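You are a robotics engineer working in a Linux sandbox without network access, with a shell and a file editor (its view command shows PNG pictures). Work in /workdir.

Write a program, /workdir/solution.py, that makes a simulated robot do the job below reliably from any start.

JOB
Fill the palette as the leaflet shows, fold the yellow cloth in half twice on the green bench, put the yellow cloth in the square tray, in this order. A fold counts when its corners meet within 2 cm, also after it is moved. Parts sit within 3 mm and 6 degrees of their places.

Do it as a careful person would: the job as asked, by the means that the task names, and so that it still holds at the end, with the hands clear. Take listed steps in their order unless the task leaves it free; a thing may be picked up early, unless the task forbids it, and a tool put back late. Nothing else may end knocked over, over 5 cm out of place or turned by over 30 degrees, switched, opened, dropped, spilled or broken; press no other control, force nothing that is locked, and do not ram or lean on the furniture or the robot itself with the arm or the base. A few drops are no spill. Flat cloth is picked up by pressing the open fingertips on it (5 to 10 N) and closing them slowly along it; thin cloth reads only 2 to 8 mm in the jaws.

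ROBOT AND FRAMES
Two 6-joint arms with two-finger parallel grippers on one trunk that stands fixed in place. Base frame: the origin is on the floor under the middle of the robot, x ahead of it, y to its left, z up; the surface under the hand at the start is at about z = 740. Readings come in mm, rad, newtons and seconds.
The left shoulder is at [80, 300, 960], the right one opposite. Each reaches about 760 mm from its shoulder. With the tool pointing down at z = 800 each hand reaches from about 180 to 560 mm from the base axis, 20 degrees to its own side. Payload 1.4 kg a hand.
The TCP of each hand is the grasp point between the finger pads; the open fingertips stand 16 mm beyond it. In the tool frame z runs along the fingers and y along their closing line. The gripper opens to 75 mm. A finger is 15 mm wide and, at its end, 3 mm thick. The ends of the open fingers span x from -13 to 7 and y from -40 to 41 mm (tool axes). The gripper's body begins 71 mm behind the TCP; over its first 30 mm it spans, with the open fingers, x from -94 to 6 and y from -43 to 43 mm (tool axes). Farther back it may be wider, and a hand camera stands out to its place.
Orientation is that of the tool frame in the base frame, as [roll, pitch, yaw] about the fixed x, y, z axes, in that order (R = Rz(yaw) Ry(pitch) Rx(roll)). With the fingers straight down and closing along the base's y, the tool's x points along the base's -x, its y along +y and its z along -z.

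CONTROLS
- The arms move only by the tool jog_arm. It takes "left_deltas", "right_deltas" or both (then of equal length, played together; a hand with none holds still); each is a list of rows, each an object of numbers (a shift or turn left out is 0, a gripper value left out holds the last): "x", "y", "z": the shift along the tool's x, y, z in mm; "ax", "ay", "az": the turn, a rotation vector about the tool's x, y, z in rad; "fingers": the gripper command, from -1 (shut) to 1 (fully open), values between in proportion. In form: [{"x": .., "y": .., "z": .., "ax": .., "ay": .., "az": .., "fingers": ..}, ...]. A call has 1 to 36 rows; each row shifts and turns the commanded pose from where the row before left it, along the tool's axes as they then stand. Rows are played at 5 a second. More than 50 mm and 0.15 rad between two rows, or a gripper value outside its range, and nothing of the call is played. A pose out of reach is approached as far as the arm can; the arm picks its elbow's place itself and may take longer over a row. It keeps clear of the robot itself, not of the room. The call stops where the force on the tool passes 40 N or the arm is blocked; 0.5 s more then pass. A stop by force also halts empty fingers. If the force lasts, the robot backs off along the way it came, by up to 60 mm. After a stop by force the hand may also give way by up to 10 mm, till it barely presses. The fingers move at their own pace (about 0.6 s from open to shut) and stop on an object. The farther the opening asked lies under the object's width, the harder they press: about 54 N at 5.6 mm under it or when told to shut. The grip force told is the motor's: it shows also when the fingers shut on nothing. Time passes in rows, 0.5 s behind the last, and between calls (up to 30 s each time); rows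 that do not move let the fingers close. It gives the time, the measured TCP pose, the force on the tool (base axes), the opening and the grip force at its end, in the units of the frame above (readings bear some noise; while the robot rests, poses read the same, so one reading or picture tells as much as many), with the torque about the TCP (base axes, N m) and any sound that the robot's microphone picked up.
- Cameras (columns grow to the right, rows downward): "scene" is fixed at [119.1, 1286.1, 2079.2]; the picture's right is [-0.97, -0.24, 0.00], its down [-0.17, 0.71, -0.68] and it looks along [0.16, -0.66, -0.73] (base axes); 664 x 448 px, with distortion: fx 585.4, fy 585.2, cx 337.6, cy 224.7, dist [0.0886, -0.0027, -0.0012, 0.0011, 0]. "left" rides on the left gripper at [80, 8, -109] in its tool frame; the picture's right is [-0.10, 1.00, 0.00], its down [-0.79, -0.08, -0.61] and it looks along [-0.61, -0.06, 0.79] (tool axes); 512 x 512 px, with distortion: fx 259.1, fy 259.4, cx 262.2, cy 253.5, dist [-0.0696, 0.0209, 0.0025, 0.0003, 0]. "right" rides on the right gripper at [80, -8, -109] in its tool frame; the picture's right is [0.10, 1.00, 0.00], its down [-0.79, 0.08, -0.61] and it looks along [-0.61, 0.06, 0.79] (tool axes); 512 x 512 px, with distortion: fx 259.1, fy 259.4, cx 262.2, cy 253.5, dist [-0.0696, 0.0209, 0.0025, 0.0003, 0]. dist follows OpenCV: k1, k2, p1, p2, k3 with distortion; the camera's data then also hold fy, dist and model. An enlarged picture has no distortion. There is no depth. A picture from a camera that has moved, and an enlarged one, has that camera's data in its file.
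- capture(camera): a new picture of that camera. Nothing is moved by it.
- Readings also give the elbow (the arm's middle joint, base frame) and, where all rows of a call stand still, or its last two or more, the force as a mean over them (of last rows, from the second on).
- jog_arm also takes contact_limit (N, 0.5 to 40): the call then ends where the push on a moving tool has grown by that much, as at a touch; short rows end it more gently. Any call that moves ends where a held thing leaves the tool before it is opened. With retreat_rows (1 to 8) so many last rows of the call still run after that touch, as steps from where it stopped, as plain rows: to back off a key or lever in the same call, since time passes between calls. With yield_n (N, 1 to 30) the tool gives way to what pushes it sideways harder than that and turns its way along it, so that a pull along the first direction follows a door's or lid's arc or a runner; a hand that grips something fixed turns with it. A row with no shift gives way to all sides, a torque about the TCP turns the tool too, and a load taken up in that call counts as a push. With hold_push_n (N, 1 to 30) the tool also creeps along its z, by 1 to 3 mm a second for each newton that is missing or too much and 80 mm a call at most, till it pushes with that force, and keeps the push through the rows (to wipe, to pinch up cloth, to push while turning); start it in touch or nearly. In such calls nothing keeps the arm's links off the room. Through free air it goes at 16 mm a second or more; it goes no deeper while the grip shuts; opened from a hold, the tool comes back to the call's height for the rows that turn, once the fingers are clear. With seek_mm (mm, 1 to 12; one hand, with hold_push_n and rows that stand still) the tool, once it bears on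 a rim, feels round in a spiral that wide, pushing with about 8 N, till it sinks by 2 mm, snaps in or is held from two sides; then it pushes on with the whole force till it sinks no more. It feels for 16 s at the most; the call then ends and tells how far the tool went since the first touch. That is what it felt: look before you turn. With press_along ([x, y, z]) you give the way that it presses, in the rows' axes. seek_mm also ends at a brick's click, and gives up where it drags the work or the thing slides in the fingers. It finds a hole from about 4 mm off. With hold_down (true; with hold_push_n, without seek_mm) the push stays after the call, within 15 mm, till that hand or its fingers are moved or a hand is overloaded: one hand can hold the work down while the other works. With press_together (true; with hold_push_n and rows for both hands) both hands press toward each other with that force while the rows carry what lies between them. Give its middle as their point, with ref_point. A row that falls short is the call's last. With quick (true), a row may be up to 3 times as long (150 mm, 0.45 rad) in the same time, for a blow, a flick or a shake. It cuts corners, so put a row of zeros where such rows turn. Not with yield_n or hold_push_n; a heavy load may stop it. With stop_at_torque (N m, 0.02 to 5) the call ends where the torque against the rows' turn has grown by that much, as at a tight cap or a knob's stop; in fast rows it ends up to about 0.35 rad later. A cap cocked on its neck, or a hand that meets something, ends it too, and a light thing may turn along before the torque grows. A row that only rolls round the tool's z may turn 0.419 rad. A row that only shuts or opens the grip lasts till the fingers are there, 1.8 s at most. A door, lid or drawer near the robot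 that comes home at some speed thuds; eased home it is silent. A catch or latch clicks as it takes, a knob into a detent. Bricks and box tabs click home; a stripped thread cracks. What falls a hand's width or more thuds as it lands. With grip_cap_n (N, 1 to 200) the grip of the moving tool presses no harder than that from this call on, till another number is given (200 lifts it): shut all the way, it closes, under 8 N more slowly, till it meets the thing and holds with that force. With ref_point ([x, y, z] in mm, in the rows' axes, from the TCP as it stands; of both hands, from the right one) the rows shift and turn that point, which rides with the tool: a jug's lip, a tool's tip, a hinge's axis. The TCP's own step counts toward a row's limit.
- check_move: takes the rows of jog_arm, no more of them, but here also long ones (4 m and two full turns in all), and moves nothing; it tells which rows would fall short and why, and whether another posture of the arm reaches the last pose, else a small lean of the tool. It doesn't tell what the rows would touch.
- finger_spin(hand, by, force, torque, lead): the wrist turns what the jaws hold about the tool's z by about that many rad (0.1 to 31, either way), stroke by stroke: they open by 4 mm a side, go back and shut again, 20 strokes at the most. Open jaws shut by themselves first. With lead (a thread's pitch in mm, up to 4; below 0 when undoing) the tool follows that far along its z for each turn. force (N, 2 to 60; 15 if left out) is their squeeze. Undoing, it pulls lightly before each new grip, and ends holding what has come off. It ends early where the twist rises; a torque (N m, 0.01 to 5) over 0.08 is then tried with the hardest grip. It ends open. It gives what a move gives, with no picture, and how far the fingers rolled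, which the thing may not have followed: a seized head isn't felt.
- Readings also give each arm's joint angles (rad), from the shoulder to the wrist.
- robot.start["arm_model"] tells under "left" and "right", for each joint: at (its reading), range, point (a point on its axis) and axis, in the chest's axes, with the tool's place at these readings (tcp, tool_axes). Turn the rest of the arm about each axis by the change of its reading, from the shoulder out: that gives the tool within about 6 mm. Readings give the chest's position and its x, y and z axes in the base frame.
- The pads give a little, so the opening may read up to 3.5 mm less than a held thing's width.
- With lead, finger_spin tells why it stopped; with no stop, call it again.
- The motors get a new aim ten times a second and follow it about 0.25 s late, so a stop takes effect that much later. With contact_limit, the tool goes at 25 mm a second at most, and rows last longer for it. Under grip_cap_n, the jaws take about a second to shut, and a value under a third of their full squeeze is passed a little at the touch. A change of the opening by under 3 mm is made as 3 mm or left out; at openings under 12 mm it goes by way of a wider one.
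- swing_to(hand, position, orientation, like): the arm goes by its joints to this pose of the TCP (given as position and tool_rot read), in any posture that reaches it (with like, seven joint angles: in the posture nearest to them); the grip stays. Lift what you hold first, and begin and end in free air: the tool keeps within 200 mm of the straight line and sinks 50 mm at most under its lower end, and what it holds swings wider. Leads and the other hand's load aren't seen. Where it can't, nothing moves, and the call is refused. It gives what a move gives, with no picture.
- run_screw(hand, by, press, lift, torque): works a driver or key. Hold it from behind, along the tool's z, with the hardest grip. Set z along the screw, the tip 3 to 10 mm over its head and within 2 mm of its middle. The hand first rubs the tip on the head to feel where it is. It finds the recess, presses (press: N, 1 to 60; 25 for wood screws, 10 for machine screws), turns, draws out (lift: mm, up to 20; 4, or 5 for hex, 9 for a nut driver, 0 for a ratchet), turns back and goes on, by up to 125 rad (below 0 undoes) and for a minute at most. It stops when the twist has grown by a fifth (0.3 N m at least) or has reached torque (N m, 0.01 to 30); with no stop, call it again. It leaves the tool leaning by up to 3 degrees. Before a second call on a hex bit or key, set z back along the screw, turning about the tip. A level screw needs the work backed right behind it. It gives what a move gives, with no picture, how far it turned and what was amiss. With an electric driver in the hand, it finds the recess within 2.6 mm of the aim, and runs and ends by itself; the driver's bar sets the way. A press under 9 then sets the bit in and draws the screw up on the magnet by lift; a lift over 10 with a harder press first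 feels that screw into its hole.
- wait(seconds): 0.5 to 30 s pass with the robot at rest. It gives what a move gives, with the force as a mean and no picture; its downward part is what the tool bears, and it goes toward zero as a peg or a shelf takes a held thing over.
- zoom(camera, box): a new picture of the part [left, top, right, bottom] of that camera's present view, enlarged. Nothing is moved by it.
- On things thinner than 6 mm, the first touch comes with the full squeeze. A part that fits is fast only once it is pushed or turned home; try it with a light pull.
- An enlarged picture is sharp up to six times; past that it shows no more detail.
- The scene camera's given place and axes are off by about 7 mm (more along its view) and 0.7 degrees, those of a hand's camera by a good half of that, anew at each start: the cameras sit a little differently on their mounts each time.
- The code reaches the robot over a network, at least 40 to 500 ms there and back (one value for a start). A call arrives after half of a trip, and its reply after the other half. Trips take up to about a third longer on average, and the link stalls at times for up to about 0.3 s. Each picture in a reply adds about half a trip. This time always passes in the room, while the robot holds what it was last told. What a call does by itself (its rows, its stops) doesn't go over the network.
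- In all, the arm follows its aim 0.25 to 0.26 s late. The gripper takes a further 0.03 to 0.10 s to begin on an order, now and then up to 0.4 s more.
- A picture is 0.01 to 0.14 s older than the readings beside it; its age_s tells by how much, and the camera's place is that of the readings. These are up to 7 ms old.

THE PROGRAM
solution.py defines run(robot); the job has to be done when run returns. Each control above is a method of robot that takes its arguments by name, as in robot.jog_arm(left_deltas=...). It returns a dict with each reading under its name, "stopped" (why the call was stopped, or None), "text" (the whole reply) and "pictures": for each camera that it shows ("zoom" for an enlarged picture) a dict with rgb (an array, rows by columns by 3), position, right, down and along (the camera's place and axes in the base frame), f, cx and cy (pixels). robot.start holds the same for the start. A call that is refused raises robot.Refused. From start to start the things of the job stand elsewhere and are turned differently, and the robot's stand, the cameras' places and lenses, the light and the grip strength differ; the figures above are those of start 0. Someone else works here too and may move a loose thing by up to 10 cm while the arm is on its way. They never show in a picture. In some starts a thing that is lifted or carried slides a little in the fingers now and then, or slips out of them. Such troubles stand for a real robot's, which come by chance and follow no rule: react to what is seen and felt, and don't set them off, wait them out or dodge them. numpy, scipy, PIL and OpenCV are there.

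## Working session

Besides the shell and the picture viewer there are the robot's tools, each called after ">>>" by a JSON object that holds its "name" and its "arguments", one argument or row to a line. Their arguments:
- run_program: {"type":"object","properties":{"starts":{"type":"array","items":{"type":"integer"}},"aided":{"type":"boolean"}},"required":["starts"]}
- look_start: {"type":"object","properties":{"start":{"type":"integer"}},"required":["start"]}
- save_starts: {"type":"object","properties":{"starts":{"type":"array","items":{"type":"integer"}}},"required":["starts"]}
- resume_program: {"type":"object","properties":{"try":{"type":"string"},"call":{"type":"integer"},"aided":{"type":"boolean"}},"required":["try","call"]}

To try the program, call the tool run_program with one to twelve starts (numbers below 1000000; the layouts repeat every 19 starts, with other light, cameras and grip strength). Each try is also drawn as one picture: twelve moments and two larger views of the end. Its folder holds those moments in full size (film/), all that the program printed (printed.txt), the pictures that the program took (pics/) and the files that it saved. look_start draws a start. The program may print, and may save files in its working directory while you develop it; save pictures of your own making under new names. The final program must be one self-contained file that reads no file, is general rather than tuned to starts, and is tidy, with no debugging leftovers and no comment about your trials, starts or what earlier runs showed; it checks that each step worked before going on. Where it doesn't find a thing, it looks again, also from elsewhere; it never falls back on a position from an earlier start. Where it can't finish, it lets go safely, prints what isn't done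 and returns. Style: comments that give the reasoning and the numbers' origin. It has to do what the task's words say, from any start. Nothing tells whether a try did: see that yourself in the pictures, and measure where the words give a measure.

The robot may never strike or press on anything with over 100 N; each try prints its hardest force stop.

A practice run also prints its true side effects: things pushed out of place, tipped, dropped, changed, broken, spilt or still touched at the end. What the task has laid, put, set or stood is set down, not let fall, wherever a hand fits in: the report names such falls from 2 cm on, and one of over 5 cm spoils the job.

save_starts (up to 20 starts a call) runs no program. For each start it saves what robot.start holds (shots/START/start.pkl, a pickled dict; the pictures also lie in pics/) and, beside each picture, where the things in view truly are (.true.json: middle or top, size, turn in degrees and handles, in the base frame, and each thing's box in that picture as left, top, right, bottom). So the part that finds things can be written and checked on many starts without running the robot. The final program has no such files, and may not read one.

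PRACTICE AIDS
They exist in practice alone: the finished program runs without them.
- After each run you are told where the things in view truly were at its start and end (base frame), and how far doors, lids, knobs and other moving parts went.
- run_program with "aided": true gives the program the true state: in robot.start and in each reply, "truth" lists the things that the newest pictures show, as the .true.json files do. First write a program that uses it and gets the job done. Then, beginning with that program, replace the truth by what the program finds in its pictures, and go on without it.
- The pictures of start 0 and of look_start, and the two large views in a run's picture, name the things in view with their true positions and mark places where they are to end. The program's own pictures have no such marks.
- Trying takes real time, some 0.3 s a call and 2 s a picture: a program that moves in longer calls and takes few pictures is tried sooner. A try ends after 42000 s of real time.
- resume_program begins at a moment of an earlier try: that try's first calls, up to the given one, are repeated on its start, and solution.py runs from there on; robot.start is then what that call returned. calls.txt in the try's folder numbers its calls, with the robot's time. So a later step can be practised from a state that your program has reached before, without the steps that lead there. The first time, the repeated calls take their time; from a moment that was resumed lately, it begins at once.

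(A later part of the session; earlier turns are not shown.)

```bash
cd /workdir; ls; wc -l src/*.py
```

```text
__pycache__
cal
dry.sh
exp
mk.sh
pics
runs
shots
solution.py
src
src_028
src_029
src_033
src_034
src_035
src_036
src_043
start0
v
   355 src/10_base.py
   163 src/20_view.py
   246 src/30_calib.py
   219 src/35_bench.py
   225 src/40_pans.py
   319 src/45_fill.py
    49 src/50_tray.py
   188 src/60_clothsee.py
   550 src/70_fold.py
  2314 total
```

```bash
cd /workdir; sed -n 1,420p src/70_fold.py
```

```text
# ------------------------------------------------------------------ spreading and folding the cloth

PRESS = 7.0   # N, within the 5 to 10 that flat cloth needs
BEYOND = 6.0  # the outer finger stands on the bench this far beyond the cloth, and ploughs its rim into the jaws
ASIDE = 25.0  # an edge is held this far from its corner
FLAP = {"left": 38.0, "right": 31.0}  # so much cloth lies ahead of the jaws once it has unrolled from them
LAYER = 1.0   # the cloth's thickness under a finger
ONE_LAYER = 2.85  # a loop of one layer reads 1.6 to 2.8 mm in the jaws
PARTINGS = np.array([level(angle) for angle in np.pi / 2 + 0.15 * np.arange(-8, 9)])
# More lean toward the other hand, and lean away from the robot.
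EASINGS = sorted(((lean, out) for lean in np.arange(-5, 8) / 10 for out in np.arange(10) / 10), key=lambda easing: abs(easing[0]) + easing[1])


def extents(arm, T):
    """How far a hand, its wrist and its shoulder reach toward the other arm's side, for each of the PARTINGS."""
    wrist = apply(arm.read_of(T), -WRIST_TO_TCP)
    along = arm.side * np.vstack([apply(T, hand_points(42)), wrist, arm.base]) @ PARTINGS.T
    along[-2:] -= 75  # with a gap of 35 mm, the wrists stay 10 mm farther apart than the robot demands
    return -along.min(0)


class Hold:
    """Where the fingertips are to stand at an end of the cloth, and along which heading the jaws close there."""

    def __init__(self, end, turn):
        """At a flat corner they plough the edge that leaves its diagonal at `turn`; anything else they take from both sides."""
        self.end = end
        self.lean = self.floor = None  # the hand's lean, and the fingertips' height as read on the bench
        if end.flat:
            self.opening, self.aside, self.across, self.along = 36.0, ASIDE, heading(end.inward) - turn, level(heading(end.inward) + turn)
        else:
            self.opening, self.aside, self.across, self.along = 44.0, 13.0, heading(end.inward) + np.pi / 2, end.inward
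        self.tips = end.point + self.along * self.aside + level(self.across) * (self.opening / 2 - BEYOND) * end.flat

    def moved_by(self, view):
        """How far from its place a picture from close by shows the end; None if it isn't there."""
        end = self.end
        last = outermost(view, end.point + UP * end.height, -end.inward, 32)
        if last is not None and not end.flat:
            places = yellow_near(view, last, 36) - last
            aside = places[places @ end.inward < 17] @ level(self.across)
            last = last + level(self.across) * (aside.min() + aside.max()) / 2
            self.opening = np.clip(np.ptp(aside) + 14, 34, 56)
        return None if last is None else at_height(last - end.point, 0)


class TopHold(Hold):
    """A hold on the top layer alone, well behind a near corner of the doubled cloth."""

    def __init__(self, corner, along, onward):
        self.end, self.along, self.across = End(corner, onward, 0), along, heading(onward)
        self.opening, self.tips = 36.0, corner + along * 30 + onward * 50

    def moved_by(self, view):
        return np.zeros(3)


class Folder:
    """Spreads the cloth between palette and tray, folds it twice and lays it in the tray."""

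    def __init__(self, rig, palette):
        self.rig, self.palette = rig, palette
        self.bench = self.tray = self.tray_home = self.cloth = None
        self.place = None  # the middle of the spread cloth
        self.hem = None    # the x of the folded cloth's near edge
        self.line = None   # the y midway between the hands that hold it
        self.holds = {}
        self.used = []     # places where the jaws have just let go of the cloth

    # ---- making room

    def make_room(self):
        """Chooses where the cloth is to lie, and slides the tray to the right of that place."""
        for _ in range(3):
            bench = self.bench = survey(self.rig, self.palette)
            self.tray = find_tray(bench.views)
            self.tray_home = self.tray if self.tray_home is None else self.tray_home
            points = bench.grid.points(BENCH)
            self.hem = max(bench.near + 35, 285)  # nearer than that, a hand's camera meets the robot
            x, y = points[..., 0], points[..., 1]
            off_tray = np.abs(apply(inverse(self.tray), points)[..., :2]).max(2) > TRAY_HALF + 25
            board = ndimage.binary_opening(bench.wood & off_tray & (bench.to_cloth > 12), iterations=4)
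            left_end = y[(bench.palette | board) & (x > 240) & (x < self.hem + SIDE) & (y > 0)].min(initial=400)
            # The tray's middle stays 50 mm from the bench's end, which pictures show up to 15 mm too far out.
            last, apart = bench.right_end + 65, TRAY_HALF + 75 + SIDE / 2
            middle = min(left_end - SIDE / 2 - 10, np.clip(last + apart, 30, 50))
            # Where the leaflet stands close, the open cloth has to lie nearer than the folded one.
            far = bench.far[abs(y[:, 0] - middle) < SIDE / 2].min()
            self.place = np.array([np.clip(far - SIDE - 10, max(bench.near + 35, 245), self.hem) + SIDE / 2, middle, BENCH])
            goal = pose([self.hem + 86, max(last, min(middle - apart, self.tray[1, 3])), TRAY_FLOOR])
            note('room', self.place, 'tray', self.tray[:3, 3], round(heading(self.tray[:3, 0]), 2), 'goal', goal[:3, 3], 'true', TRUTH['square tray']['centre'], 'end', round(bench.right_end))  #dev
            if norm(goal[:3, 3] - self.tray[:3, 3]) < 20 and abs(heading(self.tray[:3, 0])) < 0.12:
                return
            slide_tray(self.rig, bench, self.tray, goal)
        raise Disturbed("the tray doesn't make way")

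    # ---- taking hold

    def ways_to(self, arm, hold):
        """The poses, each with its cost, in which the fingers come down on a hold beside the palette and the tray."""
        ways = []
        for turn in (0, 0.2, -0.2) if hold.end.flat else (0, 0.3, -0.3, 0.6, -0.6, 0.9, -0.9):
            for cost, T in stances(self.bench, arm, hold.tips, hold.across + turn):
                fingers = apply(T, finger_points(hold.opening))
                on_palette = within(*apply(inverse(self.palette), fingers).T[:2], np.add(PALETTE_HALF, 3))
                on_wall = abs(np.abs(apply(inverse(self.tray), fingers)[:, :2]).max(1) - TRAY_HALF + 3) < 8
                if not (on_palette | on_wall).any():
                    ways.append((cost + 0.9 * abs(turn), T))
        return ways

    def grips_for(self, holds):
        """The cheapest stances ({arm: pose}) for holds ({arm: Hold}) that leave a gap between the hands, or None."""
        arms, costs, poses = self.rig.arms, [], []
        tips = [holds[arm].tips if arm in holds else tips_of(arm.pose) for arm in arms]
        for arm in arms:
            # Each hand has to face the other one, or the edge between them twists.
            line = unit(tips[1] - tips[0]) * arm.side
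            ways = [(cost, T) for cost, T in self.ways_to(arm, holds[arm]) if level(yaw_of(T)) @ line > -0.2] if arm in holds else [(0, arm.pose)]
            costs.append([cost for cost, _ in ways])
            poses.append([T for _, T in ways])
        if not all(poses):
            return None
        reach = [np.array([extents(arm, T) for T in each]) for arm, each in zip(arms, poses)]
        cost = np.add.outer(*costs)
        cost[(reach[0][:, None] + reach[1][None]).min(2) > -35] = np.inf
        best = np.unravel_index(cost.argmin(), cost.shape)
        return {arm: each[index] for arm, each, index in zip(arms, poses, best) if arm in holds} if cost[best] < np.inf else None

    def pairs(self):
        """Pairs of ends, the likeliest neighbouring corners first: (holds, 1 if the cloth lies on the robot's side of them, else -1)."""
        cloth, pairs = self.cloth, []
        ends = cloth.ends()
        for left, right in ((a, b) for a in ends for b in ends if a.point[1] > b.point[1] + 60):
            line = right.point - left.point
            beyond = np.mean((cloth.points - left.point) @ np.cross(UP, line) > 0)
            # Neighbours are at most a side apart, and have most of the cloth on one side of their line.
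            cost = 3.5 * max(0, min(beyond, 1 - beyond) - 0.2) + 4 * (norm(line) > SIDE + 25) - norm(line) / 180
            cost += 1.2 * max(0, abs(heading(line) + np.pi / 2) - 0.4)
            # A pleat or twist that was held only falls out when the cloth hangs from its other ends.
            cost += sum(0.9 * any(norm(end.point - point) < 70 for point in self.used) - end.merit for end in (left, right))
            way = 1 if beyond < 0.5 else -1
            # Laid down away from the robot, the cloth turns its untouched corners to the hands.
            pairs.append((cost - 0.25 * way, {self.rig.left: Hold(left, way * np.pi / 4), self.rig.right: Hold(right, -way * np.pi / 4)}, way))
        return [pair[1:] for pair in sorted(pairs, key=lambda pair: pair[0])]

    def catch(self, arm, T, hold):
        """Pinches an end of the cloth, after a close look at it, till the jaws hold it."""
        rig = self.rig
        for _ in range(3):
            rig.move(arm, above(arm, BENCH + 40, T), opening=hold.opening)
            moved = hold.moved_by(rig.look(arm, hold.end.point, 140))
            note('  sight', arm.name, hold.end.flat, hold.end.point, moved, 'true', min(own() - hold.end.point, key=norm), 'log', len(LOG) - 1)  #dev
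            if moved is None:
                self.used.append(hold.end.point)
                raise Disturbed("the cloth isn't where it was")
            T, hold.end.point = eased(arm, shifted(T, moved)), hold.end.point + moved
            pinch(rig, arm, T, hold.opening, PRESS)
            slid, w0 = tips_of(arm.pose) - tips_of(T), arm.width  #dev
            hold.floor, hold.aside = tips_of(arm.pose)[2], (tips_of(arm.pose) - hold.end.point) @ hold.along
            rig.play({arm: [above(arm, BENCH + 22, arm.pose)]}, step=10)
            note('  pinch', arm.name, 'slid', slid, 'w', w0, arm.width, 'lean', round(np.arccos(-T[2, 2]), 2), 'yaw', round(yaw_of(T) / DEG), 'held', min(apply(inverse(arm.pose), own()), key=norm))  #dev
            if arm.width > 1.2:
                hold.lean = np.arcsin(T[:3, 2] @ level(yaw_of(T)))
                self.holds[arm] = hold
                return
            rig.fingers([arm], 30, 2)
            rig.move(arm, above(arm, BENCH + 40, arm.pose), step=15)
            T, hold.opening = shifted(T, (level(hold.across) if hold.end.flat else hold.end.inward) * 3), hold.opening + 6
        raise Disturbed("the jaws don't catch the cloth")

    def take(self, holds):
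        """Brings the hands in from their own sides and takes the holds, the doubtful one first; tells whether they get at them."""
        grips = self.grips_for(holds)
        if grips is None:
            return False
        note('TAKE', [(a.name, bool(h.end.flat), round(float(h.end.merit), 1), int(norm(own() - h.end.point).argmin()), round(norm(own() - h.end.point).min())) for a, h in holds.items()])  #dev
        wide = {arm: arm.within_reach(shifted(T, [0, arm.side * 50, 110])) for arm, T in grips.items()}
        self.rig.move_both({arm: [above(arm), wide[arm], above(arm, BENCH + 70, T)] for arm, T in grips.items()}, opening=40)
        for arm in sorted(grips, key=lambda arm: holds[arm].end.flat):
            self.catch(arm, grips[arm], holds[arm])
        return True

    def let_go(self, arms, opening=30):
        self.rig.fingers(arms, opening, 2)
        self.rig.move_both({arm: [above(arm, tips_of(arm.pose)[2] + 45, arm.pose)] for arm in arms}, step=20)

    def put_down(self):
        """After a mishap: lowers what the hands still hold onto the middle of the bench, and lets go of it."""
        rig = self.rig
        holding = [arm for arm in rig.arms if arm.opening == 0 and arm.width > 0.3 and tips_of(arm.pose)[2] > BENCH + 60]
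        if holding:
            half = np.clip(self.span() / 2, 90, 120) if len(holding) == 2 else 0
            if len(holding) == 1:
                idle = rig.other(holding[0])
                rig.move(idle, above(idle), parked(idle), opening=40)
            rig.play({arm: [leaning(arm, self.place + [x, arm.side * half, up], -arm.side * (np.pi / 2 if half else 0), 0.03)
                            for x, up in ((-100, 240), (60, 25))] for arm in holding}, step=30)
        self.let_go(rig.arms)

    def span(self):
        return norm(tips_of(self.rig.left.pose) - tips_of(self.rig.right.pose))

    def offset(self):
        """How far the middle of the held edge lies to the left of the point midway between the hands."""
        return sum(arm.side * hold.aside for arm, hold in self.holds.items()) / 2

    def holding(self, arm, tips, along=0.0):
        """A hand's pose with the cloth between it and the other one; the held edge is square to the heading `along`."""
        for more, out in EASINGS:
            T = on_tips(tips, rot_y(-out) @ hand_down(along - arm.side * np.pi / 2, max(self.holds[arm].lean, 0.1) + more))
            if self.bench.allows(arm, T, BENCH + 38, 0.05, 0) and extents(arm, T)[len(PARTINGS) // 2] + arm.side * self.line < -17:
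                return T
        raise Disturbed("the cloth's place is out of reach")

    def carry(self, half, *stations, step=25, **options):
        """Both hands go through stations (x, height over the bench), `half` to each side of the line."""
        self.rig.move_both({arm: [self.holding(arm, np.array([x, self.line + arm.side * half, BENCH + up])) for x, up in stations]
                            for arm in self.rig.arms}, step=step, loaded=True, **options)
        if min(arm.width for arm in self.rig.arms) < 0.3:
            raise Disturbed("the cloth slipped out of a hand")

    def hang(self, x):
        """Lifts the cloth clear of the bench and draws its held edge out; gives half the distance between the hands."""
        rig, holds = self.rig, self.holds.values()
        self.line = self.place[1] - self.offset()
        # Between two flat corners the edge's length is known, and it needn't be pulled taut.
        most = SIDE / 2 + (3 - np.mean([hold.aside for hold in holds])) * all(hold.end.flat for hold in holds)
        half = np.clip(self.span() / 2 - 8, 80, most)
        middle = np.mean([tips_of(arm.pose) for arm in rig.arms], axis=0)
        rig.move_both({arm: [above(arm, BENCH + 70, arm.pose)] for arm in rig.arms}, step=25)
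        self.carry(half, (np.clip(middle[0], 330, 430), 190), (x, SIDE + 5), step=35)
        # The joints give about 1.5 mm a newton, so hands that stay 5 mm behind pull with some 3 N.
        while half - self.span() / 2 < 5.5 and half < most:
            half = min(half + 13, most)
            self.carry(half, (x, SIDE + 5))
        report('  hang'); note('  half', round(self.span() / 2), round(most), [round(h.aside) for h in holds])  #dev
        return min(half, self.span() / 2 + 1)

    # ---- spreading

    def swing(self, half, hem, way, *stations):
        """Swings the hanging cloth down away from the robot (way 1) or toward it, so that it trails out flat behind x = hem."""
        self.carry(half, (hem - way * 30, 310), step=35)
        self.rig.wait(0.5)
        # A hem that touches down steeply or slowly may roll under.
        self.carry(half, *[(hem + way * along, up) for along, up in ((60, 275), *stations)], step=45, quick=True)

    def lay_out(self, half, way):
        """Lays all of the hanging cloth down, and lets go; a far hem is kept within easy reach."""
        hem = self.place[0] - SIDE / 2 if way > 0 else min(self.place[0] + SIDE / 2, 565)
        self.swing(half, hem, way, (190, 150), (250, 65))
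        self.carry(half, (hem + way * 280, 30), step=30)
        report('  laid')  #dev
        self.used = [tips_of(arm.pose) for arm in self.rig.arms]
        self.let_go(self.rig.arms)

    def peel(self, arm, length):
        """Draws the held near corner up and outward, till the edge that showed as `length` has unrolled; takes its other corner."""
        rig, other, start = self.rig, self.rig.other(arm), at_height(tips_of(arm.pose), BENCH)
        out = np.clip(2 * (SIDE - length) - 55, 50, 170)  # a fold rolls half as far as its upper layer goes
        # The last step lets the end of the edge sink back onto the bench.
        rig.move(arm, *[arm.within_reach(on_tips(start + [x, arm.side * y, up], hand_down(-arm.side * 1.27, lean)))
                        for x, y, up, lean in ((10, 0, 70, 0.15), (35, out, 185, 0.3), (35, out + 40, 125, 0.35))], step=25)
        guess = at_height(tips_of(arm.pose), BENCH) - [25, arm.side * 220, 0]
        rig.move(other, leaning(other, guess + [30, other.side * 40, 130], 0.0), opening=JAW)
        tips = [tip for tip in tips_in(rig.look(other, guess, 280)) if norm(tip.point - guess) < 110 and tip.inward @ level(arm.side * np.pi / 4) > 0.5]
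        report('  peeled'); note('   guess', guess, [(tip.point, round(tip.doubt, 1)) for tip in tips], 'log', len(LOG) - 1); scene_at(rig, guess + [120, 0, 0], 550)  #dev
        tip = min(tips, key=lambda tip: tip.doubt + norm(tip.point - guess) / 40, default=None)
        if tip is None or not self.take({other: Hold(End(at_height(tip.point, BENCH), tip.inward, 1, tip.doubt < 3.5), arm.side * np.pi / 4)}):
            raise Disturbed("no second corner comes out of the cloth")

    def take_near_edge(self):
        """Takes the near edge by its two corners, if the cloth lies about open; tells whether it did."""
        rig, frame = self.rig, self.cloth.frame()
        corners = {arm: self.cloth.corner_near(point, 55) for arm, point in zip(rig.arms, (frame[3], frame[0]))}
        corners = {arm: corner for arm, corner in corners.items() if corner and corner.doubt < 3}
        if self.cloth.area < 0.58 * SIDE ** 2:
            return False
        line = corners[rig.right].point - corners[rig.left].point if len(corners) == 2 else unit(frame[0] - frame[3]) * 250

        def hold(arm, inward):
            return Hold(End(corners[arm].point, inward, 1, True, corners[arm].height), -arm.side * np.pi / 4)

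        if abs(norm(line) - SIDE) < 20:
            return self.take({arm: hold(arm, level(heading(line) + np.pi / 2 - arm.side * np.pi / 4)) for arm in rig.arms})
        # One side is rolled under or pleated. The end of that fold looks like a corner, but stands higher and grips thicker.
        for arm in sorted(corners, key=lambda arm: corners[arm].height + 2 * corners[arm].doubt):
            rig.move(rig.other(arm), above(rig.other(arm)), parked(rig.other(arm)))
            if self.take({arm: hold(arm, corners[arm].inward)}):
                if arm.width < ONE_LAYER:
                    self.peel(arm, norm(line))
                    return True
                self.let_go([arm])
        return False

    def spread(self):
        """Hangs the cloth up by two ends. If they are clean corners it is folded, else laid out; tells whether it was folded."""
        way = -1
        if not self.take_near_edge():
            way = next((way for holds, way in self.pairs()[:8] if self.take(holds)), None)
            if way is None:
                raise Disturbed("the hands can't get at the cloth")
        clean = way < 0 and all(hold.end.flat and arm.width < ONE_LAYER for arm, hold in self.holds.items())
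        half = self.hang(self.hem if clean else self.place[0] - 100 * way)
        if clean and half > 120 and self.fold_once(half):
            return True
        self.lay_out(half, way)
        return False

    # ---- the first fold

    def sight_hem(self, guesses, reach):
        """Where the hem's corners would lie if they were flat, from their two edges; None if one isn't there."""
        corners, inward = {}, unit(np.subtract(*guesses.values()))
        onward = np.cross(inward, UP)
        for arm, guess in guesses.items():
            view, outward = self.rig.look(arm, guess + onward * 30, 240), inward * arm.side
            tip = outermost(view, guess, unit(outward - onward), reach)
            if tip is None:
                return None
            edges = [outermost(view, tip + along * 40, out, 35, 6) for along, out in ((-outward, -onward), (onward, outward))]
            note('   sight', arm.name, 'tip', tip, 'edges', edges, 'true', min(own(), key=lambda p: norm(p - tip) + p[2]), 'log', len(LOG) - 1)  #dev
            hem, side = (tip if edge is None else edge for edge in edges)
            corners[arm] = at_height(hem + outward * ((side - hem) @ outward), BENCH)
        return corners

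    def over_hem(self, corners, half, *stations, step=20):
        """Both hands take their corners through stations (how far these are short of the hem's corners, height over the bench)."""
        left, right = self.rig.arms
        along = heading(corners[left] - corners[right]) - np.pi / 2
        middle = (corners[left] + corners[right]) / 2
        paths = {arm: [self.holding(arm, at_height(middle, hold.floor) + rot_z(along) @ [short + FLAP[arm.name], arm.side * half - self.offset(), up], along)
                       for short, up in stations] for arm, hold in self.holds.items()}
        self.rig.move_both(paths, step=step)
        return {arm: path[-1] for arm, path in paths.items()}

    def lay_hem(self, half):
        """Lays the lower half of the hanging cloth away from the robot, and comes back over it; gives the hem's corners or None."""
        arms, hem = self.rig.arms, self.hem
        self.swing(half, hem, 1, (160, 155))
        self.carry(half, (hem + 215, 100), (hem + 185, 112), (hem + 148, 110), step=24)
        report('  back')  #dev
        corners = self.sight_hem({arm: np.array([hem + 5, self.place[1] + arm.side * SIDE / 2, BENCH]) for arm in arms}, 60)
        if corners is None:
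            return None
        line = corners[arms[0]] - corners[arms[1]]
        if abs(norm(line) - SIDE) > 18 or abs(line[0]) > 55:
            note('  bad hem', line)  #dev
            return None
        # Cloth doesn't slide on cloth, so the fold has to roll to its place while the upper half is still in the air.
        self.over_hem(corners, half, (60, 98), (40, 74))
        report('  near')  #dev
        return self.sight_hem(corners, 36) or corners

    def stroke_down(self, arms, way):
        """Lets go of a border so that it falls ahead: the hind finger stands while the jaws open, and then follows it."""
        starts = {arm: arm.pose for arm in arms}
        self.rig.move_both({arm: [shifted(T, way * 14)] for arm, T in starts.items()}, step=7, opening=32)
        report('  open'); [self.rig.look(arm, tips_of(arm.pose) + way * 15, 170) for arm in arms]  #dev
        self.rig.move_both({arm: [shifted(T, way * 24 + UP * 6), above(arm, BENCH + 65, shifted(T, way * 24))] for arm, T in starts.items()}, step=12)

    def fold_once(self, half):
        """Lays the lower half of the hanging cloth on the bench and the upper half onto it; tells whether it could."""
        rig = self.rig
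        TAG[0] = 'fold1'  #dev
        for _ in range(2):
            corners = self.lay_hem(half)
            if corners:
                break
            self.carry(half, (self.hem + 140, 200), (self.hem + 20, SIDE + 20), step=35)
            rig.wait(1.0)
        else:
            return False
        rig.settle(self.over_hem(corners, half, (20, 44), (9, 25), (0, DEV_H), step=14), 2, 2)
        report('  over'); note('   tips', [tips_of(arm.pose) for arm in rig.arms], 'corners', list(corners.values()), 'floor', [round(self.holds[a].floor) for a in rig.arms]); [rig.look(arm, corners[arm] + [20, 0, 0], 170) for arm in rig.arms]  #dev
        self.stroke_down(rig.arms, np.cross(UP, unit(corners[rig.left] - corners[rig.right])))
        report('DROPPED')  #dev
        self.corners = corners
        return True

    def unfold(self):
        """Takes the doubled cloth up by its top layer, and lays it out with the other edge toward the robot."""
        frame = self.cloth.frame()
        way = unit(frame[3] - frame[0])
        if not self.take({arm: TopHold(corner, -way * arm.side, np.cross(way, UP)) for arm, corner in zip(self.rig.arms, (frame[3], frame[0]))}):
            raise Disturbed("the hands can't get at the cloth")
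        self.lay_out(self.hang(self.place[0] - 100), 1)

    # ---- the second fold, and the tray

    def sideways(self, arm, tips, way, pitch=0.0, lean=0.0):
        """A hand's pose with the jaws closing along `way`, and pitched toward it; more, or leant outward, where the reach needs it."""
        for more, out in EASINGS:
            T = pitched(on_tips(tips, hand_down(heading(way) - np.pi / 2, lean + out)), way, pitch + arm.side * more)
            if more >= 0 and self.bench.allows(arm, T, BENCH + 30, 0.05, 24):
                return T
        raise Disturbed("a point is out of reach")

    def ploughing(self, arm, rim, way, opening):
        """The level stance from which a hand ploughs a rim, leant outward as far as the whole stroke needs."""
        for lean, turn in sorted(((lean, turn) for lean in np.arange(17) / 20 for turn in np.arange(3) * -0.15), key=lambda each: each[0] - 1.5 * each[1]):
            closing = level(heading(way) + turn)
            T = on_tips(rim + closing * (opening / 2 - BEYOND + 6 * turn), hand_down(heading(closing) - np.pi / 2, lean))
            # Under the push, the hand may give some millimetres toward the robot.
            stroke = [pitched(shifted(T, closing * go + [give, 0, up]), -closing, tilt)
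                      for give in (-5, 1) for go, up, tilt in ((-3, -5, 0.05), (-3, 12, 0.05), (opening / 4, 0, 0.17))]
            if all(self.bench.allows(arm, each, BENCH + 25, 0.04, opening) for each in stroke):
                return T
        raise Disturbed("the cloth's rim is out of reach")

    def plough(self, arm, rim, way, opening, layers, least):
        """Takes all layers at a place on the cloth's right edge, till the jaws read `least`; `way` points into the cloth."""
        rig = self.rig
        sag = UP * 6 * (arm is rig.left)  # reaching right across the bench, a hand hangs that much lower than it reads
        for _ in range(3):
            rig.move(arm, above(arm, BENCH + 45, self.ploughing(arm, rim, way, opening)), opening=opening)
            seen = outermost(rig.look(arm, rim, 200), rim + sag, -way, 40, 8)
            if seen is None:
```

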